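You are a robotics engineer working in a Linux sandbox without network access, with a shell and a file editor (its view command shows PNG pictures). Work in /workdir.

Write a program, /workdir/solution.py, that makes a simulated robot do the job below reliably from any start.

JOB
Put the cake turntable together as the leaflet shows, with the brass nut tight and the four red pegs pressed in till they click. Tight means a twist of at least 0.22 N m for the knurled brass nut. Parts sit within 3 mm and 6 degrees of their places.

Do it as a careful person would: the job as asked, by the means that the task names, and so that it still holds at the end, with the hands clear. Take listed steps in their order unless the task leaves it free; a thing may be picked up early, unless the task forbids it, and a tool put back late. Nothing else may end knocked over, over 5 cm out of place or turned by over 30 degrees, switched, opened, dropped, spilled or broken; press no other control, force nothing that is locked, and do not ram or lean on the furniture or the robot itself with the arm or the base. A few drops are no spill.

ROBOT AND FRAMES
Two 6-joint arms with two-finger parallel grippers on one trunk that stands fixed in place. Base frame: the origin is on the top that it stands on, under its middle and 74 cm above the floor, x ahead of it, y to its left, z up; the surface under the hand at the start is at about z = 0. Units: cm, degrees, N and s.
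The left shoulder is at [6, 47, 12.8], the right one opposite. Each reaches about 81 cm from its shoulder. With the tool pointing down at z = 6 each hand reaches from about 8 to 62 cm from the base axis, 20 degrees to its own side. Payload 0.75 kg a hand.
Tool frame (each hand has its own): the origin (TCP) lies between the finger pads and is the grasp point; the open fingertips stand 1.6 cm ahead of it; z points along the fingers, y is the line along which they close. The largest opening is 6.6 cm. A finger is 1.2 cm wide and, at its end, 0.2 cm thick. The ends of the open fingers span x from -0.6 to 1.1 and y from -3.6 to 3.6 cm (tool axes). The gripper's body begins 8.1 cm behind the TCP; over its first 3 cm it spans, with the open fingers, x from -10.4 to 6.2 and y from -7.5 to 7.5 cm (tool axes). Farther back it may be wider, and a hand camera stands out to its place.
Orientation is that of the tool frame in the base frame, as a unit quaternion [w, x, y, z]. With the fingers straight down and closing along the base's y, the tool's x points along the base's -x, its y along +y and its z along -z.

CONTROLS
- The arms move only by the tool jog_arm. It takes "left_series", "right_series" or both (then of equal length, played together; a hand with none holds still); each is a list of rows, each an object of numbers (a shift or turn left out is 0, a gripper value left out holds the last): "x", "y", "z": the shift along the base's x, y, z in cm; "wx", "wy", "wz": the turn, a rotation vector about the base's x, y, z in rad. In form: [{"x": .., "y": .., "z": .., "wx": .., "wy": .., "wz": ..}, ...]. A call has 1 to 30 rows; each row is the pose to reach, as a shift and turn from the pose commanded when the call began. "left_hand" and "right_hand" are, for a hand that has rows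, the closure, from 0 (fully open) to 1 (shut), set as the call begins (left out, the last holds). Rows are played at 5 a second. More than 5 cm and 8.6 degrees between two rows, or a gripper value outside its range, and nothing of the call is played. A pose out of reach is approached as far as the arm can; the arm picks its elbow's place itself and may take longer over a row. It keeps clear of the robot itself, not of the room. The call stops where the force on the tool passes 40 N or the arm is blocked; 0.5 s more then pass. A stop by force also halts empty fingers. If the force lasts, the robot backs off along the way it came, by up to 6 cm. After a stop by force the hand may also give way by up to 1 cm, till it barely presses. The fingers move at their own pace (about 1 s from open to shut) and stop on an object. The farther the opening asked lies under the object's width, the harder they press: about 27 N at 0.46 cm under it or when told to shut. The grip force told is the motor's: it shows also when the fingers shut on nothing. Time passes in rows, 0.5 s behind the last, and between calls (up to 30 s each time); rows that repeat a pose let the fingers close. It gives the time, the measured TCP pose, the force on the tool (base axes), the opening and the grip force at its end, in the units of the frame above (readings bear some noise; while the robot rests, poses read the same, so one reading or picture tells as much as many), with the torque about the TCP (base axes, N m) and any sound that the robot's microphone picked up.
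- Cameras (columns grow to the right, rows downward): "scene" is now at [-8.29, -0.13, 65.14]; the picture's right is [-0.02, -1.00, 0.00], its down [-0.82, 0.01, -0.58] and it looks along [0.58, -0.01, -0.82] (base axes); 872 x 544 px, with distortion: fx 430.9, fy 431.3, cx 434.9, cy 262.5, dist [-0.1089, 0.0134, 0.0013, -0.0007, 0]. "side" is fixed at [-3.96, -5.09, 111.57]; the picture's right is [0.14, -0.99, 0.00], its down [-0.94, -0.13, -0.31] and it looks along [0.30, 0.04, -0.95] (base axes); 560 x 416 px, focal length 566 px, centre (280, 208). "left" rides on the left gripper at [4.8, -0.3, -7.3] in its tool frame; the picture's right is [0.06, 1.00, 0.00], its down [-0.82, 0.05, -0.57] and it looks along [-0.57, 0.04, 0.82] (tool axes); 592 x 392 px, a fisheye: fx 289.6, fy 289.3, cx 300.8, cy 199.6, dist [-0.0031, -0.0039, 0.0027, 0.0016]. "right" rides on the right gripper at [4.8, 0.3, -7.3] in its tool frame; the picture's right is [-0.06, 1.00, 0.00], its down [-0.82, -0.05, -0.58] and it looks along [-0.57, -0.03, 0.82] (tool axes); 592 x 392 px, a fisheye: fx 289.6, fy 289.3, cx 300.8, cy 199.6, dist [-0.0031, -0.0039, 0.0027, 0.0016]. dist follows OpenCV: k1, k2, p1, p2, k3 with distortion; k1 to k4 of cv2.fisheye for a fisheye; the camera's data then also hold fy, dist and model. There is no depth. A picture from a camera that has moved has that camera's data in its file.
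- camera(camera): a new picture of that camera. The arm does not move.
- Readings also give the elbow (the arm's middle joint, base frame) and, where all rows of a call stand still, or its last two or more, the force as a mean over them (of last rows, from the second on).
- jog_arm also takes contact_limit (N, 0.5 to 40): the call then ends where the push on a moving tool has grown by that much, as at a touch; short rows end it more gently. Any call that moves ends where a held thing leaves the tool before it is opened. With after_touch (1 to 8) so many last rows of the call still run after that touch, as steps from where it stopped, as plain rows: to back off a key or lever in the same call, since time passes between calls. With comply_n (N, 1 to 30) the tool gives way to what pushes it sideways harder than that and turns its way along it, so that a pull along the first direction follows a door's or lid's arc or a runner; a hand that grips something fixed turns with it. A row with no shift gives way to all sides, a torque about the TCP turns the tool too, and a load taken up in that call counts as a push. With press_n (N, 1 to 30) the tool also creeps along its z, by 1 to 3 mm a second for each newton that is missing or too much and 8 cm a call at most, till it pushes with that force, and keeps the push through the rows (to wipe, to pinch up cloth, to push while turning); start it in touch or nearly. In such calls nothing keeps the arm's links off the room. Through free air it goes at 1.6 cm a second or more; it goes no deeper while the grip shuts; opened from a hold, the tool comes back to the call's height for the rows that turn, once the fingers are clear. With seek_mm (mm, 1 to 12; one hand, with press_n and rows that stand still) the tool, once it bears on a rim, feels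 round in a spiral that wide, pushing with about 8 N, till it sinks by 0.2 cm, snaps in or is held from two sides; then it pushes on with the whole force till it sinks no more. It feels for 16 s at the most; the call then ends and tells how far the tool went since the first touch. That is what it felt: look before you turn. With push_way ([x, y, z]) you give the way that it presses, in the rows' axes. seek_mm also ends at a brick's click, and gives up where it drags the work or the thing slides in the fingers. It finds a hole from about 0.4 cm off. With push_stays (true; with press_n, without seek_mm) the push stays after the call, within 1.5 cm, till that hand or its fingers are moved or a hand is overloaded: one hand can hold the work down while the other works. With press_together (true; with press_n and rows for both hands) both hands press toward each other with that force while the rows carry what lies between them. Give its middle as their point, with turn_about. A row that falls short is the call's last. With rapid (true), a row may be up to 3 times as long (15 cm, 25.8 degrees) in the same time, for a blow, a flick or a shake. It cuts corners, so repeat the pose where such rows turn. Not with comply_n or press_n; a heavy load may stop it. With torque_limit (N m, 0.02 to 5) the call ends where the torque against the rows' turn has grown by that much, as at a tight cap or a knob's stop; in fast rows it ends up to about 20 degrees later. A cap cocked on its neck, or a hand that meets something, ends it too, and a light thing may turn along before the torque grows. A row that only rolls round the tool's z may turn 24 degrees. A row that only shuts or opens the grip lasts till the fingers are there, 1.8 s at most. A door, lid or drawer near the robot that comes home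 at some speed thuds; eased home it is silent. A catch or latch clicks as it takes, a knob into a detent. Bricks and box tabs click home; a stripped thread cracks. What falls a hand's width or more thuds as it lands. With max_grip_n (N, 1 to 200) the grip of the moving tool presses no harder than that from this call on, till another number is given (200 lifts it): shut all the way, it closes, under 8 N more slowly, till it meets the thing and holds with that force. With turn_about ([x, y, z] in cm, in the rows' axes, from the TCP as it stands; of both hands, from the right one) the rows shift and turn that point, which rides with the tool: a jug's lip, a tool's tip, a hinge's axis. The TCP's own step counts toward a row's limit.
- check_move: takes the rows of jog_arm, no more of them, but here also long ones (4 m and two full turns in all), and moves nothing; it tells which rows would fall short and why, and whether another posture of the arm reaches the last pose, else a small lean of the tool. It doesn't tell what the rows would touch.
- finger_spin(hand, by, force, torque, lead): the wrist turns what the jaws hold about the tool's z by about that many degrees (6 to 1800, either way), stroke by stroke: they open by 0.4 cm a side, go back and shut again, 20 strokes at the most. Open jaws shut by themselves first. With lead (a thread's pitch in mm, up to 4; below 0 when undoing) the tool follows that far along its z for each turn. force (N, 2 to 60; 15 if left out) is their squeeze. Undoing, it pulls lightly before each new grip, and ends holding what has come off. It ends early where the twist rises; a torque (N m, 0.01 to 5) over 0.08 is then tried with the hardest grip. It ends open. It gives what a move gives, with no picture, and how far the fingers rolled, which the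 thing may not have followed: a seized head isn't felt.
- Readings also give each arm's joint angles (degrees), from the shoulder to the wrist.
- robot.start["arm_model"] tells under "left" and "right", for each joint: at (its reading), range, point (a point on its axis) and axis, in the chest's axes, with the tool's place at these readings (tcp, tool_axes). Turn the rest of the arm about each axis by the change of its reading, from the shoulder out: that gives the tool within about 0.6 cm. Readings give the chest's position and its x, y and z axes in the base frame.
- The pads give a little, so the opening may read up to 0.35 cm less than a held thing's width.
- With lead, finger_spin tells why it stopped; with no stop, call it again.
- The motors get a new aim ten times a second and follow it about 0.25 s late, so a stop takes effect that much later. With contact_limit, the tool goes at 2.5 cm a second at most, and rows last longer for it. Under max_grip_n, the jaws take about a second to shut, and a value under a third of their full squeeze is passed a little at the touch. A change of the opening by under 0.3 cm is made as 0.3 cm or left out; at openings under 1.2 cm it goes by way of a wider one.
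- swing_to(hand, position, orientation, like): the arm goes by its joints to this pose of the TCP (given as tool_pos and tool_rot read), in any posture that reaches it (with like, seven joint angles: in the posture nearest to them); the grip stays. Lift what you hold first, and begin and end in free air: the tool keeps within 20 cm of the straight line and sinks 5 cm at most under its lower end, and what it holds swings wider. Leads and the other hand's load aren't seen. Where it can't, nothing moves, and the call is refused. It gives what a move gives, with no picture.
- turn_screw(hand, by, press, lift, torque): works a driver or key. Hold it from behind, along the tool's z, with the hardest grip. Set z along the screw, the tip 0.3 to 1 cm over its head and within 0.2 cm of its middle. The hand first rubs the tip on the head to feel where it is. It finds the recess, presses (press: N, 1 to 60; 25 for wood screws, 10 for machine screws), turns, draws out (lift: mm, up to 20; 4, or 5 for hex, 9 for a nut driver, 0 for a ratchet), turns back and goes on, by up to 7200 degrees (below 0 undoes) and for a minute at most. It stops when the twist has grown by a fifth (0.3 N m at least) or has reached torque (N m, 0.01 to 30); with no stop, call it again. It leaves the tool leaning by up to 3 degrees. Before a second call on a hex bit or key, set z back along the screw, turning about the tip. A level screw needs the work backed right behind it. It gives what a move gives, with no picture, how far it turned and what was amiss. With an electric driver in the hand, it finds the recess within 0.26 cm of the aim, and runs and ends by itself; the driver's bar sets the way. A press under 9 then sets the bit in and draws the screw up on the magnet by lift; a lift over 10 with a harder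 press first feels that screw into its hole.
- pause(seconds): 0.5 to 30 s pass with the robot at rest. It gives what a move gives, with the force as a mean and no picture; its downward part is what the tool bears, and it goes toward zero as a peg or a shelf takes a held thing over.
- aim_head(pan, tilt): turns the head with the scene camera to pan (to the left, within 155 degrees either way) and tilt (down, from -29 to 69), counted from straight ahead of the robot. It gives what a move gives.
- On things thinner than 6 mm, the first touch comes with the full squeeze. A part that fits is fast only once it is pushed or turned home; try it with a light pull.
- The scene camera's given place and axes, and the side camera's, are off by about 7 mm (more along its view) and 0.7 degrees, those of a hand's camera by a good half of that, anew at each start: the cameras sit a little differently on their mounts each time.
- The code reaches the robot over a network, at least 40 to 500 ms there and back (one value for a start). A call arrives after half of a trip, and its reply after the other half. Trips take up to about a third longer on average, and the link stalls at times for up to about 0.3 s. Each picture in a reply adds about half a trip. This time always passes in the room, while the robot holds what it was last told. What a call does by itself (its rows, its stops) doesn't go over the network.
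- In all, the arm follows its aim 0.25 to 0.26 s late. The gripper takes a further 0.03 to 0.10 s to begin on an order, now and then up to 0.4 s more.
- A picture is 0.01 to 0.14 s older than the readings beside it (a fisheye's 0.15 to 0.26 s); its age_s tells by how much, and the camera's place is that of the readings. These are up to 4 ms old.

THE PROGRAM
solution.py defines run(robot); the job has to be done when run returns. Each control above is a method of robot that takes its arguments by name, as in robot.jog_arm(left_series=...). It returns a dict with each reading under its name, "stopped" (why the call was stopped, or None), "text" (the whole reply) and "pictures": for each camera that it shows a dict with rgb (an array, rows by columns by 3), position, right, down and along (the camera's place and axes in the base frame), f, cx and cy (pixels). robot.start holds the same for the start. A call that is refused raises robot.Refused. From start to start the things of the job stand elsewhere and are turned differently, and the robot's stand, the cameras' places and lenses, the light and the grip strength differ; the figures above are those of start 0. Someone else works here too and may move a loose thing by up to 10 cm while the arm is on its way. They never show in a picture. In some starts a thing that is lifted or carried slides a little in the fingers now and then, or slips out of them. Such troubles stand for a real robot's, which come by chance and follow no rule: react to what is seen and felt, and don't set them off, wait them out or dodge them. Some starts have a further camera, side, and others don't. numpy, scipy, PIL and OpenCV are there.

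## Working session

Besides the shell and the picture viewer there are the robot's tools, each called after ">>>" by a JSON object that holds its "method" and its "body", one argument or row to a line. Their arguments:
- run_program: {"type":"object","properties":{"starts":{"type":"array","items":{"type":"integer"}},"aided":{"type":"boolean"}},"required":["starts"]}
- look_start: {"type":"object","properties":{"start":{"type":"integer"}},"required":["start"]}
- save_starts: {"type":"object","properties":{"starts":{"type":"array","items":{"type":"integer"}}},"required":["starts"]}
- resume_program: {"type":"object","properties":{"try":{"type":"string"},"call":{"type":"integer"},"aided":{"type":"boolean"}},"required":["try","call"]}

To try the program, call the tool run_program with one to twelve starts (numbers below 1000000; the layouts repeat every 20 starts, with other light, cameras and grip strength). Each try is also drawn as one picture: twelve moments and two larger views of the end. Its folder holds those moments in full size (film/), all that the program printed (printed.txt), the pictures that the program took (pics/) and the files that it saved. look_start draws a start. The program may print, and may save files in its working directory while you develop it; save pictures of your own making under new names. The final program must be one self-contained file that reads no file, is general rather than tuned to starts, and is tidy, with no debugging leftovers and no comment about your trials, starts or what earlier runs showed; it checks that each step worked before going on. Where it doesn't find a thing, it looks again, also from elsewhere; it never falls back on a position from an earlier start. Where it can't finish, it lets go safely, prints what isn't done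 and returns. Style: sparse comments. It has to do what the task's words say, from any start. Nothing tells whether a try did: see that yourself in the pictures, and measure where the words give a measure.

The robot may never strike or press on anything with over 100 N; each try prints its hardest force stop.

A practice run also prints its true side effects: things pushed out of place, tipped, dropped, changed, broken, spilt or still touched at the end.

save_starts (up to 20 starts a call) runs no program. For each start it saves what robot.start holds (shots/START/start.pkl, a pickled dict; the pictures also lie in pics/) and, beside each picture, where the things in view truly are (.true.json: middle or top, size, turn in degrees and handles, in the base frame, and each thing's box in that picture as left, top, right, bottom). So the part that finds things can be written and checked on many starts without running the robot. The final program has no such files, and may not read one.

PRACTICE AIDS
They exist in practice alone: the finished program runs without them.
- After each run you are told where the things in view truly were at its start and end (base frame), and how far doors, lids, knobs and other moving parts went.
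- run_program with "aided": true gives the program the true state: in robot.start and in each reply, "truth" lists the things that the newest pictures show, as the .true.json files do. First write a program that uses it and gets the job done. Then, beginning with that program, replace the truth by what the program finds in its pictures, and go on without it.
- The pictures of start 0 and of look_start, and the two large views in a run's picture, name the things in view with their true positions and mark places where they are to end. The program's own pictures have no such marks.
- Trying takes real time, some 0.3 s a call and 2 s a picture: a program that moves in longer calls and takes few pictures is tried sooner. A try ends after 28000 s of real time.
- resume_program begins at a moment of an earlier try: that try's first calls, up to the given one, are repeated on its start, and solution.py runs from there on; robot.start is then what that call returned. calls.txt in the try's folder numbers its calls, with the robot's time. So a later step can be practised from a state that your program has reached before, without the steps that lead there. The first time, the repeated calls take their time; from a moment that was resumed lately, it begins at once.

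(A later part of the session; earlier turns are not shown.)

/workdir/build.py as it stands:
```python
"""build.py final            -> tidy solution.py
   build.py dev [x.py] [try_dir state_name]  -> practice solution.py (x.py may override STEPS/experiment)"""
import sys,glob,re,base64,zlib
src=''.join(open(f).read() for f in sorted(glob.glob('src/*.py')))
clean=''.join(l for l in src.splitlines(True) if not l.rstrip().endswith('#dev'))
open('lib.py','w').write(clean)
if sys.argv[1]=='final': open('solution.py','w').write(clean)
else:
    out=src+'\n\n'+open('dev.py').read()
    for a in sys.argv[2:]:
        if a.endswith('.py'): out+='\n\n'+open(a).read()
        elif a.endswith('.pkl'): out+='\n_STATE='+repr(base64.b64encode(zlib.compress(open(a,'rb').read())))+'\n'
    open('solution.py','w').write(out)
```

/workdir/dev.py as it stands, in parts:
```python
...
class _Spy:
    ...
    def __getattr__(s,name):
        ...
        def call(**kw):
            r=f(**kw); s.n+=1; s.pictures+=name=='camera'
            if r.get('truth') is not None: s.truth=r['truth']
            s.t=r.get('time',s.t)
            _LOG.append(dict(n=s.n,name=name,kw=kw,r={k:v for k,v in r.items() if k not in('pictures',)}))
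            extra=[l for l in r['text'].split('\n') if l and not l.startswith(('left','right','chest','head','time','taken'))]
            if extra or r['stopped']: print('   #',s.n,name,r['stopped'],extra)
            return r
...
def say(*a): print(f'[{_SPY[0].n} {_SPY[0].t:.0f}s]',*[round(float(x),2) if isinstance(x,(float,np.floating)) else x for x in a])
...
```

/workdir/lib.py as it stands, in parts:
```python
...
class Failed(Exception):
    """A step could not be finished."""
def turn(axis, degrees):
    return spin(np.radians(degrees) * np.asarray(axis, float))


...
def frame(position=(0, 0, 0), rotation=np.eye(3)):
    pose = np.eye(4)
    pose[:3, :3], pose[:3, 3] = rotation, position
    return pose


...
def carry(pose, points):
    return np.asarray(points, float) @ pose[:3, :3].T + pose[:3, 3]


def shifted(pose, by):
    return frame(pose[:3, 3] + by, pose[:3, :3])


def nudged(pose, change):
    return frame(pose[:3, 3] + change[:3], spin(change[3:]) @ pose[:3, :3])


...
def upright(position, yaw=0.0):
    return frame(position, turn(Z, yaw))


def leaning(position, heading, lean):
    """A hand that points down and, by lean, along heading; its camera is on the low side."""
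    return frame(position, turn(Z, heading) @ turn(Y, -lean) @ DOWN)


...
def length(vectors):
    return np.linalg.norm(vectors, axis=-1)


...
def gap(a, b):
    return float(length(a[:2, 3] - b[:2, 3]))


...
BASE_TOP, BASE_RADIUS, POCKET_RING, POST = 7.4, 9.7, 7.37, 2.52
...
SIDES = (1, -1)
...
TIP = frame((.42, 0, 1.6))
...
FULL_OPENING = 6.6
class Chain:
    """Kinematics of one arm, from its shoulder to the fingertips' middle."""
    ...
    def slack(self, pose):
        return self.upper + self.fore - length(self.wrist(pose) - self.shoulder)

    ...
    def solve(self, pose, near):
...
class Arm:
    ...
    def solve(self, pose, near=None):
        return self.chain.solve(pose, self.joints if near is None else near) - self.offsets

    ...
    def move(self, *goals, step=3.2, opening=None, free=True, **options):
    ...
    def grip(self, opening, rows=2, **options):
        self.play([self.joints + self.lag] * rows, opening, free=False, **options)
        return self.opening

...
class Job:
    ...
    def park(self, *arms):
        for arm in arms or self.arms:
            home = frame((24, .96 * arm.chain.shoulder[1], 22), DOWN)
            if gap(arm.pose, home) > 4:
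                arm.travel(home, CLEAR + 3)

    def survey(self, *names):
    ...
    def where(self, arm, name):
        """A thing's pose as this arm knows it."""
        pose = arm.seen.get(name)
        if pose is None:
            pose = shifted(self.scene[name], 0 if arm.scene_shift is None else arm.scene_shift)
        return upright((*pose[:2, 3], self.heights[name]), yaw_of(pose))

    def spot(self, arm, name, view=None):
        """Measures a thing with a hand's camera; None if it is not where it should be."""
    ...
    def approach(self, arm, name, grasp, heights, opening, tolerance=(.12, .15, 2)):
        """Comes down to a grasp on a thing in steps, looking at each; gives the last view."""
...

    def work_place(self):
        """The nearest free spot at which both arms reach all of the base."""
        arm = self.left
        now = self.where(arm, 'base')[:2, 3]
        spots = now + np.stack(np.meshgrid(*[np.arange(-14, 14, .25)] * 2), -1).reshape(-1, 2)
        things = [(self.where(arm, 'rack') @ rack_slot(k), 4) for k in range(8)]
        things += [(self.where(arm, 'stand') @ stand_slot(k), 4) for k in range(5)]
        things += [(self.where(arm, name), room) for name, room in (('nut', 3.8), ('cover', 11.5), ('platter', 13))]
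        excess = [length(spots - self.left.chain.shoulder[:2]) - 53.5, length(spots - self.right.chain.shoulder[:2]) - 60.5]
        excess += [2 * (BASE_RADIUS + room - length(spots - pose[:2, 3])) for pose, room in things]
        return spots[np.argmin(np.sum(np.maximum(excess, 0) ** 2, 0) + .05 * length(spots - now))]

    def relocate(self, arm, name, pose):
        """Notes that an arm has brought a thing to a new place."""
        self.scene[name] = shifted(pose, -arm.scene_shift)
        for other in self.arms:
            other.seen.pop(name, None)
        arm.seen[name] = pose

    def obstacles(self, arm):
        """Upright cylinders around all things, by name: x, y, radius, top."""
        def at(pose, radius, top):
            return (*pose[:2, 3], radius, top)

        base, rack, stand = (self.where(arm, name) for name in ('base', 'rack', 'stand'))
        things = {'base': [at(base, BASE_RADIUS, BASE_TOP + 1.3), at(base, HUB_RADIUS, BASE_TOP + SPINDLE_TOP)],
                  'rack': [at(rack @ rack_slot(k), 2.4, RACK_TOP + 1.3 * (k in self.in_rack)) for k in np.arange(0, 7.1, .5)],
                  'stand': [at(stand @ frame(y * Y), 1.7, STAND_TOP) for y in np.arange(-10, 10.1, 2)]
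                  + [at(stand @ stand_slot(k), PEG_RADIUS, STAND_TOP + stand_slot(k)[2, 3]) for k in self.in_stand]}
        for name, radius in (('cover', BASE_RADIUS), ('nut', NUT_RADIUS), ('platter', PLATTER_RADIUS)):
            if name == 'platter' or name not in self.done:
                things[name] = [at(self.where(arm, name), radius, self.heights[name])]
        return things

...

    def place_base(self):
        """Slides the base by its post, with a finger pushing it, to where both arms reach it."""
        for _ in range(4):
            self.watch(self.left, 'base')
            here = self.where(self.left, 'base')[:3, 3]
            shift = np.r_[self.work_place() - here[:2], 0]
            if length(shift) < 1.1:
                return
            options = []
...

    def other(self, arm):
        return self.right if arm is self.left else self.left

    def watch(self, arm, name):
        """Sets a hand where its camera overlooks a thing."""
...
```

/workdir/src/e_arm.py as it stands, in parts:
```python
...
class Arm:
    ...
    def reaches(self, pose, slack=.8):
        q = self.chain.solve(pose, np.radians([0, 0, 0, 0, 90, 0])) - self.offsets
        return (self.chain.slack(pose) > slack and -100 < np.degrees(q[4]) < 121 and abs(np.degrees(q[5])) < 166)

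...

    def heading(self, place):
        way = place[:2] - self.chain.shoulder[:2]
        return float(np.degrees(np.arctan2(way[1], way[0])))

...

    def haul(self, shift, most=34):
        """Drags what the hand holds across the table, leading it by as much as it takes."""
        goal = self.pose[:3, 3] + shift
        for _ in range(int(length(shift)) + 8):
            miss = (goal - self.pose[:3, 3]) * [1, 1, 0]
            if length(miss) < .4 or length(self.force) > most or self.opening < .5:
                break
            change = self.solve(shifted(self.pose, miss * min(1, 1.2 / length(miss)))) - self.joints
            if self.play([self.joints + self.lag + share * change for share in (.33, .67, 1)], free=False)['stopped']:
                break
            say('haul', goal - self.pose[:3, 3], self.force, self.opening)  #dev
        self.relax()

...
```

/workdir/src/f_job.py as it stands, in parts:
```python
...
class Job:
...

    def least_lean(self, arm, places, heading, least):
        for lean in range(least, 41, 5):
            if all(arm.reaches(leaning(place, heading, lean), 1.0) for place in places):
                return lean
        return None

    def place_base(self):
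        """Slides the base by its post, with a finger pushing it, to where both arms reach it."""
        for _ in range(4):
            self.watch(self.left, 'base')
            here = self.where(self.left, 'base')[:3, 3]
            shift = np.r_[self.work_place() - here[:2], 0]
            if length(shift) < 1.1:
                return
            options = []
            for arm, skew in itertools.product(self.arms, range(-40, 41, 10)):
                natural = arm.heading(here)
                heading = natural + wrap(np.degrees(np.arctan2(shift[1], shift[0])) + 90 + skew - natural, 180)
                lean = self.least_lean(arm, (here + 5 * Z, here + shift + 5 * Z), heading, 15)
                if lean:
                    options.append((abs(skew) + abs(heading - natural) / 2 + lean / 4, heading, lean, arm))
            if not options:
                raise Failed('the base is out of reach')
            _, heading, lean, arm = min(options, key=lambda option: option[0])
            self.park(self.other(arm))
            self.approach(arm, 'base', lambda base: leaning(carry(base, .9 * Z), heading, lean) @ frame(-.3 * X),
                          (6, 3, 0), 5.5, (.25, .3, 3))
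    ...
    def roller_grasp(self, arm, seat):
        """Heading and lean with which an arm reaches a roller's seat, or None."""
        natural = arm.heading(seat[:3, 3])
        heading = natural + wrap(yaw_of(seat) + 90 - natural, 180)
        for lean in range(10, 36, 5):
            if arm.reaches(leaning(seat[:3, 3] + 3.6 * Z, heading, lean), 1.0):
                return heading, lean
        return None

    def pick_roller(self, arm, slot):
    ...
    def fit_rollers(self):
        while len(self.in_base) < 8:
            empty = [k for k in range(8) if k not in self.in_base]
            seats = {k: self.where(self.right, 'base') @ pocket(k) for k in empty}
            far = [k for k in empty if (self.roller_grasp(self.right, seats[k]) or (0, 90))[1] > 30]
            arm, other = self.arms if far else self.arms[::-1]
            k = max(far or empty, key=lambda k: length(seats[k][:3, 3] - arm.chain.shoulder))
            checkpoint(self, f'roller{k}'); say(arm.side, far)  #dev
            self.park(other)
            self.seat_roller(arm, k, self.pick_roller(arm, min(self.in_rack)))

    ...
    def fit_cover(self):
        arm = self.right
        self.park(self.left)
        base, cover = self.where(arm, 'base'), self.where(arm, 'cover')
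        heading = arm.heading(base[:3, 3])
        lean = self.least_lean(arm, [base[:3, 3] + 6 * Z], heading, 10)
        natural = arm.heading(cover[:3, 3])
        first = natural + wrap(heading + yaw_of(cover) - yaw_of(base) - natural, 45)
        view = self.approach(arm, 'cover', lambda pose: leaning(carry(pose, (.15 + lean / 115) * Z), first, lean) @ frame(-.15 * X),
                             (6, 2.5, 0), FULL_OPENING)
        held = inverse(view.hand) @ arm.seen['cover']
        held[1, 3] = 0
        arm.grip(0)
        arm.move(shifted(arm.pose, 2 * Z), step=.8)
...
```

```bash
cd /workdir && d=$(ls -d runs/*/ | tail -1) && sed -n '9,32p' $d/printed.txt | cut -c1-250; grep -E "seated|down" $d/printed.txt | cut -c1-170; sed -n '/===== cover$/,$p' $d/printed.txt | cut -c1-400
```

```text
[8 15s] left base [42.43  2.96  7.39] rv[-0.   0.  -0.1] 380 0.97 [-0.  -0.  -0.1  0.6 -0.3  0.3]
[11 24s] right base [42.04  3.69  7.42] rv[-0.1 -0.  -1.1] 257 0.95 [ 0.  -0.1 -0.3  1.9 -0.6  0.5]
[12 26s] miss [-0.07 -0.03  0.13 -0.18  0.25  0.11]
[13 26s] right base [42.    3.74  7.43] rv[-0.  -0.  -1.1] 242 0.95 [ 0.  -0.1 -0.3  2.  -0.6  0.5]
[14 29s] miss [ 0.12  0.03  0.04  0.09 -0.28 -0.24]
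[15 29s] right base [42.01  3.76  7.41] rv[-0. -0. -1.] 201 0.93 [ 0.  -0.1 -0.3  2.  -0.6  0.5]
[16 31s] drag right [-4.25  1.25  0.  ] 73.61 20 2.68
[17 32s] haul [-4.29  1.32 -0.01] [20.8 24.8  0.3] 2.66
[18 34s] haul [-4.22  1.45 -0.03] [26.  27.4  0.4] 2.64
[22 38s] right base [42.02  3.74  7.4 ] rv[-0.  -0.  -1.1] 258 0.92 [ 0.  -0.1 -0.3  2.  -0.6  0.5]
[25 47s] left base [42.42  2.98  7.39] rv[ 0.   0.  -0.2] 380 0.96 [ 0.  -0.  -0.1  0.6 -0.3  0.3]
[28 56s] right base [41.99  3.74  7.39] rv[-0.  -0.  -1.1] 254 0.93 [ 0.  -0.1 -0.3  2.  -0.6  0.5]
[29 58s] miss [-0.06 -0.08  0.18  0.4  -0.24 -0.14]
[30 58s] right base [41.99  3.75  7.41] rv[-0.  -0.  -1.1] 242 0.94 [ 0.  -0.1 -0.3  2.  -0.6  0.5]
[31 60s] miss [-0.01  0.12  0.11 -0.04  0.26  0.4 ]
[32 60s] right base [41.98  3.76  7.41] rv[ 0.  0. -1.] 200 0.92 [ 0.  -0.1 -0.3  2.  -0.7  0.5]
[33 63s] drag right [-4.25  1.25  0.  ] 73.61 20 2.68
[34 64s] haul [-4.26  1.29 -0.01] [21.4 25.   0.1] 2.66
[35 66s] haul [-4.18  1.52 -0.07] [25.3 26.4 -0.5] 2.64
[39 70s] right base [41.99  3.73  7.39] rv[ 0.   0.1 -1. ] 258 0.93 [ 0.  -0.1 -0.3  2.  -0.7  0.5]
[42 79s] left base [42.41  2.96  7.38] rv[ 0.   0.  -0.1] 380 0.95 [ 0.  -0.  -0.1  0.6 -0.3  0.3]
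[45 88s] right base [41.96  3.73  7.39] rv[-0. -0. -1.] 248 0.94 [ 0.  -0.1 -0.3  2.  -0.7  0.5]
[46 89s] miss [ 0.09  0.05  0.16  0.13 -0.09 -0.18]
[47 89s] right base [41.99  3.73  7.4 ] rv[ 0. -0. -1.] 239 0.93 [ 0.  -0.1 -0.3  2.  -0.7  0.5]
```

```bash
cd /workdir && cat > an1.py <<'E'
import sys,pickle,numpy as np
from lib import *
np.set_printoptions(precision=2,suppress=True,linewidth=200)
st=pickle.load(open('shots/5/start.pkl','rb'))
log=pickle.load(open(sys.argv[1]+'/log.pkl','rb'))
rows=[]
for side in('left','right'):
    ch=Chain(st,side);q=np.radians([0,0,0,0,90,0])
    def tool(r):
        w,x,y,z=r[side+'_tool_rot'];return frame(r[side+'_tool_pos'],Rotation.from_quat([x,y,z,w]).as_matrix())
    cmd=tool(st);qc=q;prev=None
    for e in log:
        r=e['r']
        if side+'_series' not in e['kw']: continue
        last=e['kw'][side+'_series'][-1]
        cmd=nudged(cmd,np.array([last[k] for k in('x','y','z','wx','wy','wz')]))
        if r['stopped']: cmd=tool(r)
        q=ch.solve(tool(r)@TIP,q);qc=ch.solve(cmd@TIP,q)
        rows.append((e['n'],ch.slack(tool(r)@TIP),length(np.array(r[side+'_contact_force'])),np.degrees(qc-q),side,np.degrees(q-prev) if prev is not None else q*0,np.degrees(q)));prev=q
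S=np.array([[r[1],r[2]] for r in rows])
for lo,hi in((0,1),(1,1.5),(1.5,2),(2,3),(3,4),(4,6),(6,10),(10,50)):
    m=(S[:,0]>=lo)&(S[:,0]<hi)
    if m.any(): print(lo,hi,m.sum(),'median',np.median(S[m,1]).round(1),'max',S[m,1].max().round(1))
for r in [r for r in rows if r[4]=='right'][:40]: print(r[0],round(r[1],1),round(r[2]),'lag',r[3],'went',r[5])
E
python3 an1.py runs/005_start5
```

```text
0 1 1 median 20.8 max 20.8
1 1.5 4 median 12.1 max 19.2
1.5 2 5 median 20.2 max 25.0
2 3 32 median 13.3 max 23.9
3 4 27 median 12.7 max 24.5
4 6 10 median 12.8 max 20.3
6 10 26 median 6.3 max 14.6
10 50 48 median 5.0 max 7.9
3 24.5 7 lag [ 0.3  -0.09  0.92 -0.76 -0.47  0.33] went [ 0. -0.  0.  0.  0.  0.]
111 22.3 4 lag [ 0.53  0.18  0.73 -0.96 -1.28  1.03] went [ 47.77  32.73  -5.24   6.09 -33.93 -45.07]
113 25.0 5 lag [ 0.71  0.41  0.63 -1.36 -1.42  1.35] went [ 0.01  1.38  6.46 -0.8  -7.57 -0.56]
115 25.9 4 lag [ 0.53  0.32  0.86 -0.88 -1.72  0.82] went [ 0.5   2.9   2.06  0.02 -4.95  0.16]
117 26.0 6 lag [ 0.57  0.22  0.77 -1.26 -1.65  1.59] went [-0.04  0.1   0.09  0.38 -0.07 -0.77]
118 24.6 7 lag [ 0.61 -0.94  0.07 -1.3  -1.31  1.82] went [-0.03 -3.61 -3.09 -0.43  6.1   0.51]
119 2.1 17 lag [ 0.39 -0.97 -0.38 -0.73  0.13  0.76] went [  9.39  45.9  -76.8  -16.17  15.96  60.06]
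121 2.8 24 lag [ 0.28 -1.69 -0.22 -0.72  0.11  0.67] went [ 0.98 -0.47  4.54 -0.13 -4.3   1.63]
122 2.8 23 lag [ 0.28 -1.66 -0.28 -0.61  0.15  0.47] went [ 0.   -0.67  0.11 -0.43 -0.01  0.27]
124 3.6 18 lag [ 0.22 -1.53 -0.09 -0.5  -0.12  0.5 ] went [ 0.05 -0.27  4.76 -0.34 -4.61  0.5 ]
125 3.7 21 lag [ 0.25 -1.45 -0.56 -0.58  0.39  0.61] went [-0.02 -0.07  0.47  0.08 -0.5  -0.11]
126 2.7 6 lag [ 0.24 -1.3  -1.6  -0.72  0.85  0.65] went [ 0.   -0.69 -5.85  0.88  6.21 -1.94]
128 25.3 4 lag [ 0.65  0.19  0.99 -0.87 -1.5   1.24] went [-17.09 -53.8   74.33  17.05  -3.85 -65.22]
130 28.3 4 lag [ 0.8   0.25  1.05 -1.19 -1.92  1.41] went [  1.07   4.46   6.79  -0.39 -10.44  -0.87]
132 29.4 5 lag [ 0.8   0.15  1.16 -1.36 -1.97  1.45] went [ 0.    3.01  2.45  0.99 -5.77 -1.04]
133 29.5 1 lag [ 0.74  0.16  0.92 -1.6  -1.45  1.49] went [ 0.05 -0.02  0.24 -0.44  0.24 -0.07]
134 29.5 7 lag [ 0.71  0.22  0.81 -1.36 -1.94  1.73] went [ 0.05 -0.04  0.1  -0.31 -0.66  0.54]
135 29.5 4 lag [ 0.43  0.16  0.87 -1.22 -1.91  1.54] went [-0.35  0.06 -0.05  1.02 -0.06 -1.25]
137 29.6 6 lag [ 0.38  0.19  0.77 -1.22 -1.71  1.34] went [ 0.05 -0.03  0.09 -0.01 -0.19  0.21]
138 28.1 7 lag [ 0.61 -0.89  0.1  -1.59 -1.36  2.08] went [-0.22 -4.14 -3.29 -0.73  6.46  1.31]
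139 1.3 18 lag [ 0.25 -1.1   0.07 -0.88 -0.22  0.34] went [  0.81  54.91 -90.89 -10.36  30.04  50.87]
141 1.5 5 lag [ 0.26  0.03 -0.07 -0.44 -0.22  0.04] went [-0.01  1.29  1.06  0.15 -2.27 -0.86]
142 1.5 25 lag [ 0.28 -1.28 -0.99 -0.77  0.63  0.62] went [-0.02 -0.85  0.6   0.61 -0.82  0.18]
143 1.5 13 lag [ 0.23 -1.44 -0.79 -0.96  0.6   0.54] went [ 0.05 -0.04  0.05 -0.37  0.03  0.07]
145 2.1 19 lag [ 0.29 -1.38  0.01 -0.74 -0.07  0.6 ] went [-0.06 -0.28  4.22  0.19 -3.53  0.02]
146 2.1 18 lag [ 0.31 -1.33 -0.13 -0.75  0.01  0.72] went [-0.02 -0.05  0.14  0.02 -0.08 -0.12]
147 0.8 21 lag [ 0.25 -0.76  0.75 -0.84 -0.79  0.23] went [  0.06   2.37 -11.92   0.11   9.89  -0.45]
149 28.3 4 lag [ 0.72  0.33  0.91 -0.92 -1.92  1.  ] went [ -9.08 -67.69  97.18  10.35 -21.11 -56.85]
151 31.1 5 lag [ 0.92  0.3   1.05 -1.08 -2.04  1.25] went [  1.6    5.69   6.22  -0.61 -11.9   -0.16]
153 32.4 5 lag [ 0.93  0.33  1.06 -0.76 -2.36  1.02] went [-0.01  2.93  2.77  1.   -5.5  -1.02]
155 32.5 7 lag [ 0.94  0.39  0.88 -0.85 -2.03  1.35] went [-0.01 -0.06  0.18  0.09 -0.33 -0.33]
156 30.9 7 lag [ 0.9  -0.83  0.16 -1.47 -1.39  2.09] went [ 0.05 -4.34 -3.32 -0.59  6.46  0.99]
157 1.6 16 lag [ 0.61 -2.07  2.11 -0.89 -1.75  0.41] went [ 18.13  59.36 -95.32  -5.01  35.31  23.92]
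159 2.2 24 lag [ 0.59 -2.97  2.47 -0.93 -2.25  0.14] went [ 0.02 -0.56  4.82  0.71 -3.84 -0.23]
160 2.3 24 lag [ 0.61 -2.48  1.48 -1.02 -1.53  0.45] went [-0.02 -1.17  0.94 -0.69 -0.77 -0.5 ]
161 2.3 4 lag [ 0.61 -2.5   1.58 -0.79 -1.73  0.68] went [ 0.01  0.03 -0.13  0.32  0.11  0.57]
163 2.5 23 lag [ 0.6  -2.52  1.62 -0.99 -1.49  0.52] went [ 0.01 -1.04  1.03 -0.48 -0.21 -0.72]
164 2.5 24 lag [ 0.61 -2.44  1.44 -1.04 -1.42  1.02] went [-0.01 -0.23  0.48  0.03 -0.04  0.47]
166 2.8 24 lag [ 0.6  -2.13  0.83 -0.77 -0.9   0.52] went [ 0.01 -0.32  1.49  0.4  -2.44 -0.25]
167 3.5 11 lag [ 0.52 -1.84  1.16 -0.81 -1.35  0.52] went [ 0.08 -0.34  4.5   0.03 -4.17 -0.19]
```

```bash
cd /workdir && python3 - <<'E'
p='src/e_arm.py';s=open(p).read()
s=s.replace("def haul(self, shift, most=34):","def haul(self, shift):").replace("length(miss) < .4 or length(self.force) > most or self.opening < .5","length(miss) < .4 or self.opening < .5")
s=s.replace('''    def heading(self, place):''','''    def lean_for(self, place, heading, least, usual=25, slack=4):
        """The least lean that keeps the arm from stretching straight; None if the place is out of reach."""
        for lean in range(least, 36, 5):
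            if self.reaches(leaning(place, heading, lean), slack if lean < usual else 1):
                return lean
        return None

    def heading(self, place):''')
open(p,'w').write(s)
p='src/f_job.py';s=open(p).read()
a=s.index('    def least_lean(');b=s.index('    def place_base(')
s=s[:a]+s[b:]
s=s.replace("lean = self.least_lean(arm, (here + 5 * Z, here + shift + 5 * Z), heading, 15)","lean = arm.lean_for(here + shift / 2 + 5 * Z, heading, 20, 35, 8)")
s=s.replace("lean = self.least_lean(arm, [base[:3, 3] + 6 * Z], heading, 10)","lean = arm.lean_for(base[:3, 3] + 5 * Z, heading, 10)")
s=s.replace('''        for lean in range(10, 36, 5):
            if arm.reaches(leaning(seat[:3, 3] + 3.6 * Z, heading, lean), 1.0):
                return heading, lean
        return None
''','''        lean = arm.lean_for(seat[:3, 3] + 3.6 * Z, heading, 10)
        return lean and (heading, lean)
''')
s=s.replace("[1] > 30]","[1] > 25]")
open(p,'w').write(s)
E
python3 build.py dev && python3 -c "import lib"
```

```text
(no output)
```

>>> {"method": "run_program", "body": {
  "starts": [5],
  "aided": true
}}

```text
start 5: the program ran to its end; ended at 175 s after 98 calls; force stops 0; side effects: none; picture: runs/008_start5/film.png
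truly, at the start (base frame, cm): turntable base middle [42.2, 3.0, 5.7], turned -90.0 degrees; roller middle [25.0, -4.0, 3.5], turned 0.0 degrees; roller middle [25.0, -8.7, 3.5], turned 0.0 degrees; roller middle [25.0, -13.4, 3.5], turned 0.0 degrees; roller middle [25.0, -18.1, 3.5], turned 0.0 degrees; roller middle [25.0, -22.8, 3.5], turned 0.0 degrees; roller middle [25.0, -27.5, 3.5], turned 0.0 degrees; roller middle [25.0, -32.2, 3.5], turned 0.0 degrees; roller middle [25.0, -36.9, 3.5], turned 0.0 degrees; roller cover middle [42.4, -27.0, 2.1], turned -80.0 degrees; steel spindle middle [24.2, 17.8, 3.7], turned -90.0 degrees; turntable platter middle [41.4, 33.0, 2.7], turned -90.0 degrees; knurled brass nut middle [25.4, 8.5, 2.0], turned -90.0 degrees; stop peg middle [24.2, 36.2, 3.4], turned -90.0 degrees; stop peg middle [24.2, 31.6, 3.4], turned -90.0 degrees; stop peg middle [24.2, 27.0, 3.4], turned -90.0 degrees
truly, at the end (base frame, cm): turntable base middle [41.8, 2.6, 5.7], turned -92.0 degrees; roller middle [25.0, -4.1, 3.5], turned 0.0 degrees; roller middle [25.0, -8.8, 3.5], turned 0.0 degrees; roller middle [25.0, -13.5, 3.5], turned 0.0 degrees; roller middle [25.0, -18.2, 3.5], turned 0.0 degrees; roller middle [25.0, -22.9, 3.5], turned 0.0 degrees; roller middle [25.0, -27.6, 3.5], turned 0.0 degrees; roller middle [25.0, -32.3, 3.5], turned 0.0 degrees; roller middle [25.0, -37.0, 3.5], turned 0.0 degrees; roller cover middle [42.4, -27.0, 2.1], turned -80.0 degrees; steel spindle middle [24.2, 17.8, 3.7], turned -90.0 degrees; turntable platter middle [41.4, 33.0, 2.7], turned -90.0 degrees; knurled brass nut middle [25.4, 8.5, 2.0], turned -90.0 degrees; stop peg middle [24.2, 36.2, 3.4], turned -90.0 degrees; stop peg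 middle [24.2, 31.6, 3.4], turned -90.0 degrees; stop peg middle [24.2, 27.0, 3.4], turned -90.0 degrees
base [41.79  3.6   7.4 ] rv[ 0.1  0.  -1.3] 272 0.92 [ 0.   0.  -0.4  1.8 -0.7  0.3]
   # 77 jog_arm None ['stops so far: 2']
   # 78 jog_arm None ['stops so far: 2']
[79 143s] left base [42.14  2.74  7.39] rv[-0.   0.  -0.9] 380 0.95 [-0.  -0.  -0.1  0.6 -0.3  0.3]
   # 80 jog_arm None ['stops so far: 2']
   # 81 jog_arm None ['stops so far: 2']
[82 152s] right base [41.79  3.59  7.38] rv[ 0.1 -0.  -1.4] 250 0.92 [ 0.   0.  -0.4  1.8 -0.7  0.3]
   # 83 jog_arm None ['stops so far: 2']
[83 154s] miss [-0.01 -0.01  0.05 -0.04  0.02  0.36]
[84 154s] right base [41.75  3.6   7.41] rv[ 0.  -0.  -1.4] 260 0.93 [ 0.   0.  -0.4  1.8 -0.7  0.3]
   # 85 jog_arm None ['stops so far: 2']
[85 157s] miss [ 0.21 -0.1  -0.02  0.01 -0.3  -0.56]
[86 157s] right base [41.77  3.59  7.41] rv[ 0.   0.  -1.2] 188 0.96 [ 0.   0.  -0.4  1.7 -0.7  0.3]
   # 87 jog_arm None ['stops so far: 2']
[87 159s] drag right [-4.   1.5  0. ] 69.44 35 2.64
   # 88 jog_arm None ['stops so far: 2']
[88 161s] haul [-4.01  1.49 -0.  ] [12.8 11.6  4.1] 2.62
   # 89 jog_arm None ['stops so far: 2']
[89 162s] haul [-4.01  1.51 -0.01] [17.5 15.2  2.7] 2.6
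   # 90 jog_arm None ['stops so far: 2']
[90 164s] haul [-3.98  1.58  0.  ] [25.  20.6  1.8] 2.57
   # 91 jog_arm None ['stops so far: 2']
[91 165s] haul [-3.87  1.78  0.03] [26.4 21.3 -0.8] 2.57
   # 92 jog_arm None ['stops so far: 2']
[92 167s] haul [-3.77  2.06  0.07] [26.8 16.8  0.8] 2.6
   # 93 jog_arm None ['stops so far: 2']
[93 168s] haul [-3.69  2.23  0.07] [28.6 16.3  1. ] 2.62
   # 94 jog_arm stopped in row 3 (right hand): the arm was blocked; the commanded pose is now the measured one ['stops so far: 3', 'stopped in row 3 (right hand): the arm was blocked; the commanded pose is now the measured one']
   # 95 jog_arm None ['stops so far: 3']
   # 96 jog_arm None ['stops so far: 3']
   # 97 jog_arm None ['stops so far: 3']
[98 174s] right base [41.65  3.46  7.39] rv[ 0.1 -0.  -2. ] 269 0.93 [ 0.   0.  -0.4  1.8 -0.6  0.2]
Traceback (most recent call last):
  File "solution.py", line 1238, in run
    _JOB[0]=job;experiment(job)
                ~~~~~~~~~~^^^^^
  File "solution.py", line 1231, in experiment
    def experiment(job): job.assemble()
                         ~~~~~~~~~~~~^^
  File "solution.py", line 1180, in assemble
    self.place_base()
    ~~~~~~~~~~~~~~~^^
  File "solution.py", line 1034, in place_base
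    raise Failed('the base could not be brought within reach')
<run_path>.Failed: the base could not be brought within reach
```

```bash
cd /workdir && d=$(ls -d runs/*/ | tail -1) && grep -E "drag|haul|seated|down|#" $d/printed.txt | cut -c1-170; sed -n '/===== cover$/,$p' $d/printed.txt | cut -c1-400
```

```text
[16 31s] drag right [-4.25  1.25  0.  ] 73.61 35 2.66
[17 32s] haul [-4.25  1.25  0.01] [11.8 10.9  5.6] 2.66
[18 34s] haul [-4.24  1.29 -0.01] [21.9 20.1  1.7] 2.64
[19 35s] haul [-4.14  1.55  0.05] [23.6 19.9  0.1] 2.62
[20 36s] haul [-4.04  1.79  0.05] [24.6 17.8  0.8] 2.6
[21 38s] haul [-3.94  2.01  0.08] [28.4 18.5 -0.2] 2.57
[22 39s] haul [-3.85  2.18  0.12] [28.2 17.1  0.8] 2.6
   # 23 jog_arm stopped in row 3 (right hand): the arm was blocked; the commanded pose is now the measured one ['stops so far: 1', 'stopped in row 3 (right hand): the arm
   # 24 jog_arm None ['stops so far: 1']
   # 25 jog_arm None ['stops so far: 1']
   # 26 jog_arm None ['stops so far: 1']
   # 28 jog_arm None ['stops so far: 1']
   # 29 jog_arm None ['stops so far: 1']
   # 31 jog_arm None ['stops so far: 1']
   # 32 jog_arm None ['stops so far: 1']
   # 34 jog_arm None ['stops so far: 1']
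   # 36 jog_arm None ['stops so far: 1']
   # 38 jog_arm None ['stops so far: 1']
[38 70s] drag right [-4.25  1.25  0.  ] 73.61 35 2.66
   # 39 jog_arm None ['stops so far: 1']
[39 72s] haul [-4.26  1.24  0.02] [9.3 8.2 6. ] 2.66
   # 40 jog_arm None ['stops so far: 1']
[40 73s] haul [-4.25  1.28  0.01] [20.3 19.8  2.7] 2.64
   # 41 jog_arm None ['stops so far: 1']
[41 74s] haul [-4.18  1.5   0.07] [22.9 20.   0. ] 2.62
   # 42 jog_arm None ['stops so far: 1']
[42 76s] haul [-4.05  1.77  0.1 ] [24.3 19.1  0.5] 2.6
   # 43 jog_arm None ['stops so far: 1']
[43 77s] haul [-3.92  2.06  0.17] [26.6 16.3  1.7] 2.6
   # 44 jog_arm None ['stops so far: 1']
[44 79s] haul [-3.87  2.21  0.17] [28.3 15.9  0.7] 2.6
   # 45 jog_arm None ['stops so far: 1']
[45 80s] haul [-3.8   2.31  0.17] [27.9 12.6  0.8] 2.6
   # 46 jog_arm None ['stops so far: 1']
[46 82s] haul [-3.78  2.28  0.18] [10.1  7.7  3.4] 2.6
   # 47 jog_arm None ['stops so far: 1']
[47 84s] haul [-3.75  2.28  0.19] [16.1 13.6  0.8] 2.6
   # 48 jog_arm None ['stops so far: 1']
[48 85s] haul [-3.73  2.31  0.18] [19.3 15.3  0.4] 2.6
   # 49 jog_arm stopped in row 3 (right hand): the held thing left the tool; the commanded pose is now the measured one ['stops so far: 1', 'stopped in row 3 (right hand)
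   # 50 jog_arm stopped in row 1 (right hand): the held thing left the tool; the commanded pose is now the measured one ['stops so far: 1', 'stopped in row 1 (right hand)
   # 51 jog_arm None ['stops so far: 1']
   # 52 jog_arm None ['stops so far: 1']
   # 54 jog_arm None ['stops so far: 1']
   # 56 jog_arm None ['stops so far: 1']
   # 58 jog_arm None ['stops so far: 1']
   # 59 jog_arm None ['stops so far: 1']
   # 61 jog_arm None ['stops so far: 1']
   # 63 jog_arm None ['stops so far: 1']
   # 65 jog_arm None ['stops so far: 1']
[65 119s] drag right [-4.25  1.25  0.  ] 73.61 35 2.68
   # 66 jog_arm None ['stops so far: 1']
[66 120s] haul [-4.27  1.25  0.  ] [13.9 14.   4.5] 2.66
   # 67 jog_arm None ['stops so far: 1']
[67 122s] haul [-4.26  1.28  0.  ] [20.9 19.7  2.2] 2.64
   # 68 jog_arm None ['stops so far: 1']
[68 123s] haul [-4.16  1.6   0.04] [22.8 20.3  1.4] 2.64
   # 69 jog_arm None ['stops so far: 1']
[69 124s] haul [-4.04  1.89  0.08] [24.9 20.   0.6] 2.6
   # 70 jog_arm None ['stops so far: 1']
[70 126s] haul [-3.97  2.09  0.1 ] [27.9 17.7  0.3] 2.6
   # 71 jog_arm None ['stops so far: 1']
[71 128s] haul [-3.9   2.21  0.1 ] [27.2 14.   1.2] 2.6
   # 72 jog_arm stopped in row 3 (right hand): the arm was blocked; the commanded pose is now the measured one ['stops so far: 2', 'stopped in row 3 (right hand): the arm
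   # 73 jog_arm None ['stops so far: 2']
   # 74 jog_arm None ['stops so far: 2']
   # 75 jog_arm None ['stops so far: 2']
   # 77 jog_arm None ['stops so far: 2']
   # 78 jog_arm None ['stops so far: 2']
   # 80 jog_arm None ['stops so far: 2']
   # 81 jog_arm None ['stops so far: 2']
   # 83 jog_arm None ['stops so far: 2']
   # 85 jog_arm None ['stops so far: 2']
   # 87 jog_arm None ['stops so far: 2']
[87 159s] drag right [-4.   1.5  0. ] 69.44 35 2.64
   # 88 jog_arm None ['stops so far: 2']
[88 161s] haul [-4.01  1.49 -0.  ] [12.8 11.6  4.1] 2.62
   # 89 jog_arm None ['stops so far: 2']
[89 162s] haul [-4.01  1.51 -0.01] [17.5 15.2  2.7] 2.6
   # 90 jog_arm None ['stops so far: 2']
[90 164s] haul [-3.98  1.58  0.  ] [25.  20.6  1.8] 2.57
   # 91 jog_arm None ['stops so far: 2']
[91 165s] haul [-3.87  1.78  0.03] [26.4 21.3 -0.8] 2.57
   # 92 jog_arm None ['stops so far: 2']
[92 167s] haul [-3.77  2.06  0.07] [26.8 16.8  0.8] 2.6
   # 93 jog_arm None ['stops so far: 2']
[93 168s] haul [-3.69  2.23  0.07] [28.6 16.3  1. ] 2.62
   # 94 jog_arm stopped in row 3 (right hand): the arm was blocked; the commanded pose is now the measured one ['stops so far: 3', 'stopped in row 3 (right hand): the arm
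   # 95 jog_arm None ['stops so far: 3']
   # 96 jog_arm None ['stops so far: 3']
   # 97 jog_arm None ['stops so far: 3']
```

```bash
cd /workdir && python3 - <<'E'
import json,numpy as np,pickle
for s in range(20):
    T=json.load(open(f'shots/{s}/pics/000_scene.true.json'))['things'];g=lambda w:[t['centre'][:2] for t in T if w in t['name']]
    st=pickle.load(open(f'shots/{s}/start.pkl','rb'));sh=[np.array(st['arm_model'][a]['point'][1][:2])+st['chest position'][:2] for a in('left','right')]
    b=np.array(g('base')[0]);print(s,b,[round(float(np.linalg.norm(b-x)),1) for x in sh],'r0',g('roller')[0],'nut',g('nut'),'plat',g('platter'),'cover',g('cover'),sh[0].round(1))
print(st['arm_model']['left']['range'],st['arm_model']['left']['at'])
E
```

```text
0 [39.5 -2.4] [59.7, 55.8] r0 [24.0, -4.0] nut [[24.3, 8.6]] plat [[40.1, 33.2]] cover [[41.6, -26.8]] [ 6. 47.]
1 [40.3  2.6] [56.1, 60.3] r0 [23.1, -4.4] nut [[23.5, 8.1]] plat [[39.6, 32.6]] cover [[40.4, -27.4]] [ 6. 47.]
2 [40.5  2.7] [56.1, 60.5] r0 [23.4, -4.6] nut [[23.6, 8.0]] plat [[39.3, 32.7]] cover [[41.1, -27.3]] [ 6. 47.]
3 [37.2  3. ] [53.9, 58.9] r0 [20.0, -4.0] nut [[20.4, 8.5]] plat [[36.4, 33.0]] cover [[37.4, -27.0]] [ 6. 47.]
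4 [41.7  2.1] [57.4, 60.7] r0 [24.4, -4.7] nut [[24.9, 7.8]] plat [[41.2, 32.1]] cover [[41.5, -27.9]] [ 6. 47.]
5 [42.2  3. ] [57.0, 61.7] r0 [25.0, -4.0] nut [[25.4, 8.5]] plat [[41.4, 33.0]] cover [[42.4, -27.0]] [ 6. 47.]
6 [37.2  3. ] [53.9, 58.9] r0 [20.0, -4.0] nut [[20.4, 8.5]] plat [[36.4, 33.0]] cover [[37.4, -27.0]] [ 6. 47.]
7 [42.2  3. ] [57.0, 61.7] r0 [25.0, -4.0] nut [[25.4, 8.5]] plat [[41.4, 33.0]] cover [[42.4, -27.0]] [ 6. 47.]
8 [38.8  7.2] [51.6, 63.3] r0 [22.7, -5.0] nut [[23.4, 7.5]] plat [[40.0, 31.6]] cover [[39.5, -28.4]] [ 6. 47.]
9 [41.8 -2.9] [61.4, 56.8] r0 [24.6, -9.8] nut [[25.1, 2.7]] plat [[41.2, 27.1]] cover [[41.8, -32.9]] [ 6. 47.]
10 [42.2  3. ] [57.0, 61.7] r0 [25.0, -4.0] nut [[25.4, 8.5]] plat [[41.4, 33.0]] cover [[42.4, -27.0]] [ 6. 47.]
11 [42.4  0.3] [59.2, 59.7] r0 [25.0, -4.0] nut [[25.4, 8.5]] plat [[41.4, 33.0]] cover [[42.4, -27.0]] [ 6. 47.]
12 [40.7  2.4] [56.5, 60.4] r0 [23.3, -4.2] nut [[24.0, 8.3]] plat [[40.5, 32.4]] cover [[40.2, -27.6]] [ 6. 47.]
13 [40.5  2.7] [56.2, 60.5] r0 [23.3, -4.4] nut [[23.6, 8.2]] plat [[39.6, 32.7]] cover [[40.7, -27.3]] [ 6. 47.]
14 [41.8  2.6] [57.0, 61.2] r0 [24.5, -4.2] nut [[25.1, 8.3]] plat [[41.4, 32.6]] cover [[41.7, -27.4]] [ 6. 47.]
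15 [40.7  1.4] [57.3, 59.5] r0 [23.2, -4.9] nut [[24.1, 7.6]] plat [[41.1, 31.4]] cover [[39.7, -28.6]] [ 6. 47.]
16 [37.2  3. ] [53.9, 58.9] r0 [20.0, -4.0] nut [[20.4, 8.5]] plat [[36.4, 33.0]] cover [[37.4, -27.0]] [ 6. 47.]
17 [37.2  3. ] [54.0, 58.9] r0 [20.0, -4.0] nut [[20.4, 8.5]] plat [[36.4, 33.0]] cover [[37.4, -27.0]] [ 6. 47.]
18 [37.2  3. ] [54.0, 58.9] r0 [20.0, -4.0] nut [[20.4, 8.5]] plat [[36.4, 33.0]] cover [[37.4, -27.0]] [ 6. 47.]
19 [37.2  3. ] [53.9, 58.9] r0 [20.0, -4.0] nut [[20.4, 8.5]] plat [[36.4, 33.0]] cover [[37.4, -27.0]] [ 6. 47.]
[[-175.0, 175.0], [-104.0, 70.0], [0.0, 0.0], [2.0, 178.0], [-175.0, 175.0], [-105.0, 126.0], [-175.0, 175.0]] [61.73, 28.32, 0.0, 40.08, 0.06, 112.61, 61.35]
```

```bash
cd /workdir && python3 - <<'E'
p='src/f_job.py';s=open(p).read()
a=s.index('    def work_place(self');b=s.index('    def relocate(')
s=s[:a]+s[b:]
a=s.index('    def place_base(self');b=s.index('    def other(')
s=s[:a]+'''    def plan_slide(self):
        """The arm and shift that bring the base where both arms reach it; an arm is strong only along itself."""
        here, things = self.where(self.left, 'base')[:3, 3], self.obstacles(self.left)
        things = np.vstack([circles for name, circles in things.items() if name != 'base'])

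        def crowding(spots):
            room = length(spots[:, None, :2] - things[:, :2]) - things[:, 2] - BASE_RADIUS
            return np.maximum(1.7 - room.min(1), 0) ** 2

        def cost(spots):
            left, right = (length((spots - arm.chain.shoulder)[:, :2]) for arm in self.arms)
            return np.maximum(abs(left - 52) - 1.8, 0) ** 2 + .25 * np.maximum(right - 62, 0) ** 2 + 3 * crowding(spots)

        best = (cost(here[None])[0] - 1.5, None, None)
        for arm, skew, sign in itertools.product(self.arms, (-12, -6, 0, 6, 12), SIDES):
            shifts = np.arange(1, 12, .25)[:, None] * (turn(Z, arm.heading(here) + skew) @ X * sign)
            costs = cost(here + shifts) + 5 * np.maximum.accumulate(crowding(here + shifts) - crowding(here[None]) > 1)
            costs += .03 * length(shifts) + .01 * abs(skew)
            if costs.min() < best[0]:
                best = (costs.min(), arm, shifts[costs.argmin()])
        return best[1:]

    def place_base(self):
        for _ in range(5):
            self.watch(self.left, 'base')
            arm, shift = self.plan_slide()
            if arm is None:
                return
            here = self.where(arm, 'base')[:3, 3]
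            far = max((here, here + shift), key=lambda place: length(place - arm.chain.shoulder))
            for skew in (55, 45, 30, 0):
                heading = arm.heading(here) - np.sign(arm.chain.shoulder[1]) * skew
                lean = arm.lean_for(far + 2 * Z, heading, 15, 35, 6)
                if lean and arm.reaches(leaning(far + 2 * Z, heading, lean), 3):
                    break
            if not lean:
                raise Failed('the base is out of reach')
            self.park(self.other(arm))
            self.approach(arm, 'base', lambda base: leaning(carry(base, .8 * Z), heading, lean) @ frame(-lean / 90 * X),
                          (6, 3, 0), 5.5, (.25, .3, 3))
            if gap(self.where(arm, 'base'), frame(here)) < 2.5:
                start = arm.pose
                arm.grip(0)
                say('drag', arm.side, shift, heading, lean, arm.opening)  #dev
                arm.haul(shift)
                arm.seen['base'] = shifted(arm.seen['base'], (arm.pose - start)[:3, 3] * [1, 1, 0])
                arm.grip(FULL_OPENING)
            arm.move(shifted(arm.pose, 5 * Z))
            if self.spot(arm, 'base') is None:
                self.survey('base')
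            else:
                self.relocate(arm, 'base', arm.seen['base'])
        raise Failed('the base could not be brought within reach')

'''+s[b:]
s=s.replace("if name == 'platter' or name not in self.done:","if name not in self.done:")
open(p,'w').write(s)
p='dev.py';s=open(p).read()
s=s.replace("'time','taken'","'time','taken','stops so far'")
open(p,'w').write(s)
E
python3 build.py dev && cat > t_plan.py <<'E'
import json,pickle
from lib import *
np.set_printoptions(precision=1,suppress=True)
for s in (0,3,5,8,9,11,15):
    class R: start=pickle.load(open(f'shots/{s}/start.pkl','rb'))
    j=Job(R);T=json.load(open(f'shots/{s}/pics/000_scene.true.json'))['things'];g=lambda w:np.array([t['centre'] for t in T if w in t['name']])
    for n in('base','cover','nut','platter'): j.scene[n]=upright(g(n)[0])
    j.scene['rack']=upright(g('roller')[0]+[0,-16.45,0]);j.scene['stand']=upright(g('spindle')[0]+[0,9.2,0])
    for _ in range(3):
        a,sh=j.plan_slide()
        if a is None: break
        j.scene['base']=shifted(j.scene['base'],sh);print(s,a.side,sh,j.scene['base'][:2,3],[round(float(length((j.scene['base'][:3,3]-x.chain.shoulder)[:2])),1) for x in j.arms])
E
python3 t_plan.py
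```

```text
0 left [-3.2  4.8 -0. ] [36.3  2.4] [53.9, 57.9]
5 left [-2.3  2.3 -0. ] [39.9  5.3] [53.8, 62.3]
9 left [-3.1  7.1 -0. ] [38.7  4.2] [53.9, 60.7]
11 left [-3.4  4.3 -0. ] [39.   4.6] [53.7, 61.3]
15 left [-2.1  2.8 -0. ] [38.6  4.2] [53.8, 60.7]
```

>>> {"method": "run_program", "body": {
  "starts": [5],
  "aided": true
}}

```text
start 5: the program ran to its end; ended at 393 s after 231 calls; force stops 0; side effects: none; picture: runs/009_start5/film.png
truly, at the start (base frame, cm): turntable base middle [42.2, 3.0, 5.7], turned -90.0 degrees; roller middle [25.0, -4.0, 3.5], turned 0.0 degrees; roller middle [25.0, -8.7, 3.5], turned 0.0 degrees; roller middle [25.0, -13.4, 3.5], turned 0.0 degrees; roller middle [25.0, -18.1, 3.5], turned 0.0 degrees; roller middle [25.0, -22.8, 3.5], turned 0.0 degrees; roller middle [25.0, -27.5, 3.5], turned 0.0 degrees; roller middle [25.0, -32.2, 3.5], turned 0.0 degrees; roller middle [25.0, -36.9, 3.5], turned 0.0 degrees; roller cover middle [42.4, -27.0, 2.1], turned -80.0 degrees; steel spindle middle [24.2, 17.8, 3.7], turned -90.0 degrees; turntable platter middle [41.4, 33.0, 2.7], turned -90.0 degrees; knurled brass nut middle [25.4, 8.5, 2.0], turned -90.0 degrees; stop peg middle [24.2, 36.2, 3.4], turned -90.0 degrees; stop peg middle [24.2, 31.6, 3.4], turned -90.0 degrees; stop peg middle [24.2, 27.0, 3.4], turned -90.0 degrees
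truly, at the end (base frame, cm): turntable base middle [40.2, 5.9, 5.7], turned -79.0 degrees; roller middle [47.4, 7.2, 7.1], turned 11.0 degrees; roller middle [44.3, 11.9, 7.1], turned 56.0 degrees; roller middle [38.9, 13.2, 7.1], turned 101.0 degrees; roller middle [34.3, 9.9, 7.1], turned -34.0 degrees; roller middle [46.2, 1.7, 7.1], turned -34.0 degrees; roller middle [33.1, 4.6, 7.1], turned 11.0 degrees; roller middle [41.6, -1.2, 7.1], turned -79.0 degrees; roller middle [36.1, 0.0, 7.1], turned 56.0 degrees; roller cover middle [40.2, 5.8, 8.1], turned -34.0 degrees; steel spindle middle [24.2, 17.8, 3.7], turned -90.0 degrees; turntable platter middle [41.4, 33.0, 2.7], turned -90.0 degrees; knurled brass nut middle [25.4, 8.5, 2.0], turned -90.0 degrees; stop peg middle [24.2, 36.2, 3.4], turned -90.0 degrees; stop peg middle [24.2, 31.6, 3.4], turned -90.0 degrees; stop peg middle [24.2, 27.0, 3.4], turned -90.0 degrees
0.   0.  -0.3  2.6 -0.4 -0.8]
[186 301s] miss [ 0.04  0.13  0.24  0.13  0.   -0.2 ]
[187 301s] right rack [ 25.2  -19.92   3.81] rv[-0.   0.   0.1] 365 0.95 [-0.  -0.  -0.3  2.6 -0.4 -0.9]
[188 303s] miss [ 0.1   0.01 -0.09 -0.22  0.05  0.31]
[189 303s] right rack [ 25.19 -19.9    3.8 ] rv[ 0.  -0.   0.1] 355 0.94 [-0.   0.  -0.3  2.6 -0.4 -0.9]
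[189 303s] roller [-0.   -0.04  0.03  0.   -0.03  0.11] 48 0.96
[191 307s] width 1.3 1.3 [ 0.06 -0.    0.72]
[193 311s] held [ 0.11 -0.    0.66] rv[ 0.1 -0.1 90. ] 61 0.92
[193 311s] right base [39.8   6.77  7.4 ] rv[ 0. -0. 11.] 132 0.82 [-0.  -0.1 -0.3  2.7 -0.4 -0.8]
[193 311s] to go [-0.31  0.13 -1.59]
[196 316s] True [ 0.05 -0.03  0.06]
[197 316s] held [ 0.09 -0.04  0.7 ] rv[ 0.  -0.  91.4] 61 0.84
[197 316s] right base [39.81  6.77  7.4 ] rv[-0. -0. 11.] 101 0.77 [-0.  -0.1 -0.3  2.7 -0.4 -0.8]
[197 316s] to go [-0.02 -0.17  0.08]
[203 324s] False [-0.02  0.09  0.05]
[204 327s] down [-0.08 -0.02 -0.58] [6.2 7.5 0.1]
[207 331s] right base [39.82  6.77  7.39] rv[ 0.   0.1 11. ] 150 0.81 [-0.  -0.1 -0.3  2.6 -0.4 -0.8]
[207 331s] seated [ 0.19 -0.05  0.22  0.28 -0.19 -0.3 ] 48 1.0 [([36.1, 0.0, 7.1], 56.0, 0)]
[207 331s] ===== cover
[210 339s] right cover [ 42.26 -26.25   1.6 ] rv[ 0.  0. 10.] 182 0.91 [-0.  -0.  -0.2  2.6 -0.4 -0.9]
[211 341s] miss [-0.04 -0.1   0.22  0.03 -0.13 -0.42]
[212 341s] right cover [ 42.24 -26.27   1.59] rv[ 0.  -0.  10.1] 168 0.83 [-0.  -0.1 -0.1  2.6 -0.3 -1. ]
[213 343s] miss [ 0.1   0.03 -0.05 -0.   -0.01 -0.1 ]
[214 343s] right cover [ 42.22 -26.29   1.59] rv[ 0.1 -0.1 10. ] 159 0.82 [-0.  -0.1 -0.1  2.6 -0.3 -1. ]
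[216 347s] width 5.15 [0.2  0.   0.37] rv[   2.3 -155.    -0.5]
[217 347s] held [ 0.25 -0.01  0.34] rv[   1.8 -154.7   -0.5] 146 0.77
[219 351s] left base [40.8   6.02  7.42] rv[ 0.2  0.  11.1] 283 0.88 [-0.   0.2 -0.4  1.2 -0.3 -0.6]
[221 357s] line up [ 0.02 -0.28 -1.12  0.52 -0.23 -0.52] 184 0.61 held [-0.15  0.11  0.38] rv[   1.4 -154.9   -0.6]
[225 362s] line up [ 0.07  0.02  0.25  0.52  0.57 -0.6 ] 189 0.61 held [-0.13  0.11  0.4 ] rv[   1.  -155.1   -0.7]
[225 362s] ===== coverdown
   # 226 jog_arm None ['the right tool went since the first touch: [0.0, -0.06, -0.02]']
[226 383s] down [-0.02 -0.12 -0.11 -2.62  1.87 -1.01] [ 6.9 12.9 11.6] [([40.3, 5.9, 8.1], -35.0, 0)]
[231 392s] left cover [40.83  6.05  7.62] rv[-0.2  0.1 10.6] 379 0.63 [ 0.   0.3 -0.4  1.3 -0.2 -0.4]
[231 392s] [([40.2, 5.8, 8.1], -34.0, 0)] [([40.2, 5.9, 5.7], -79.0, 0)]
[231 392s] ===== nut
```

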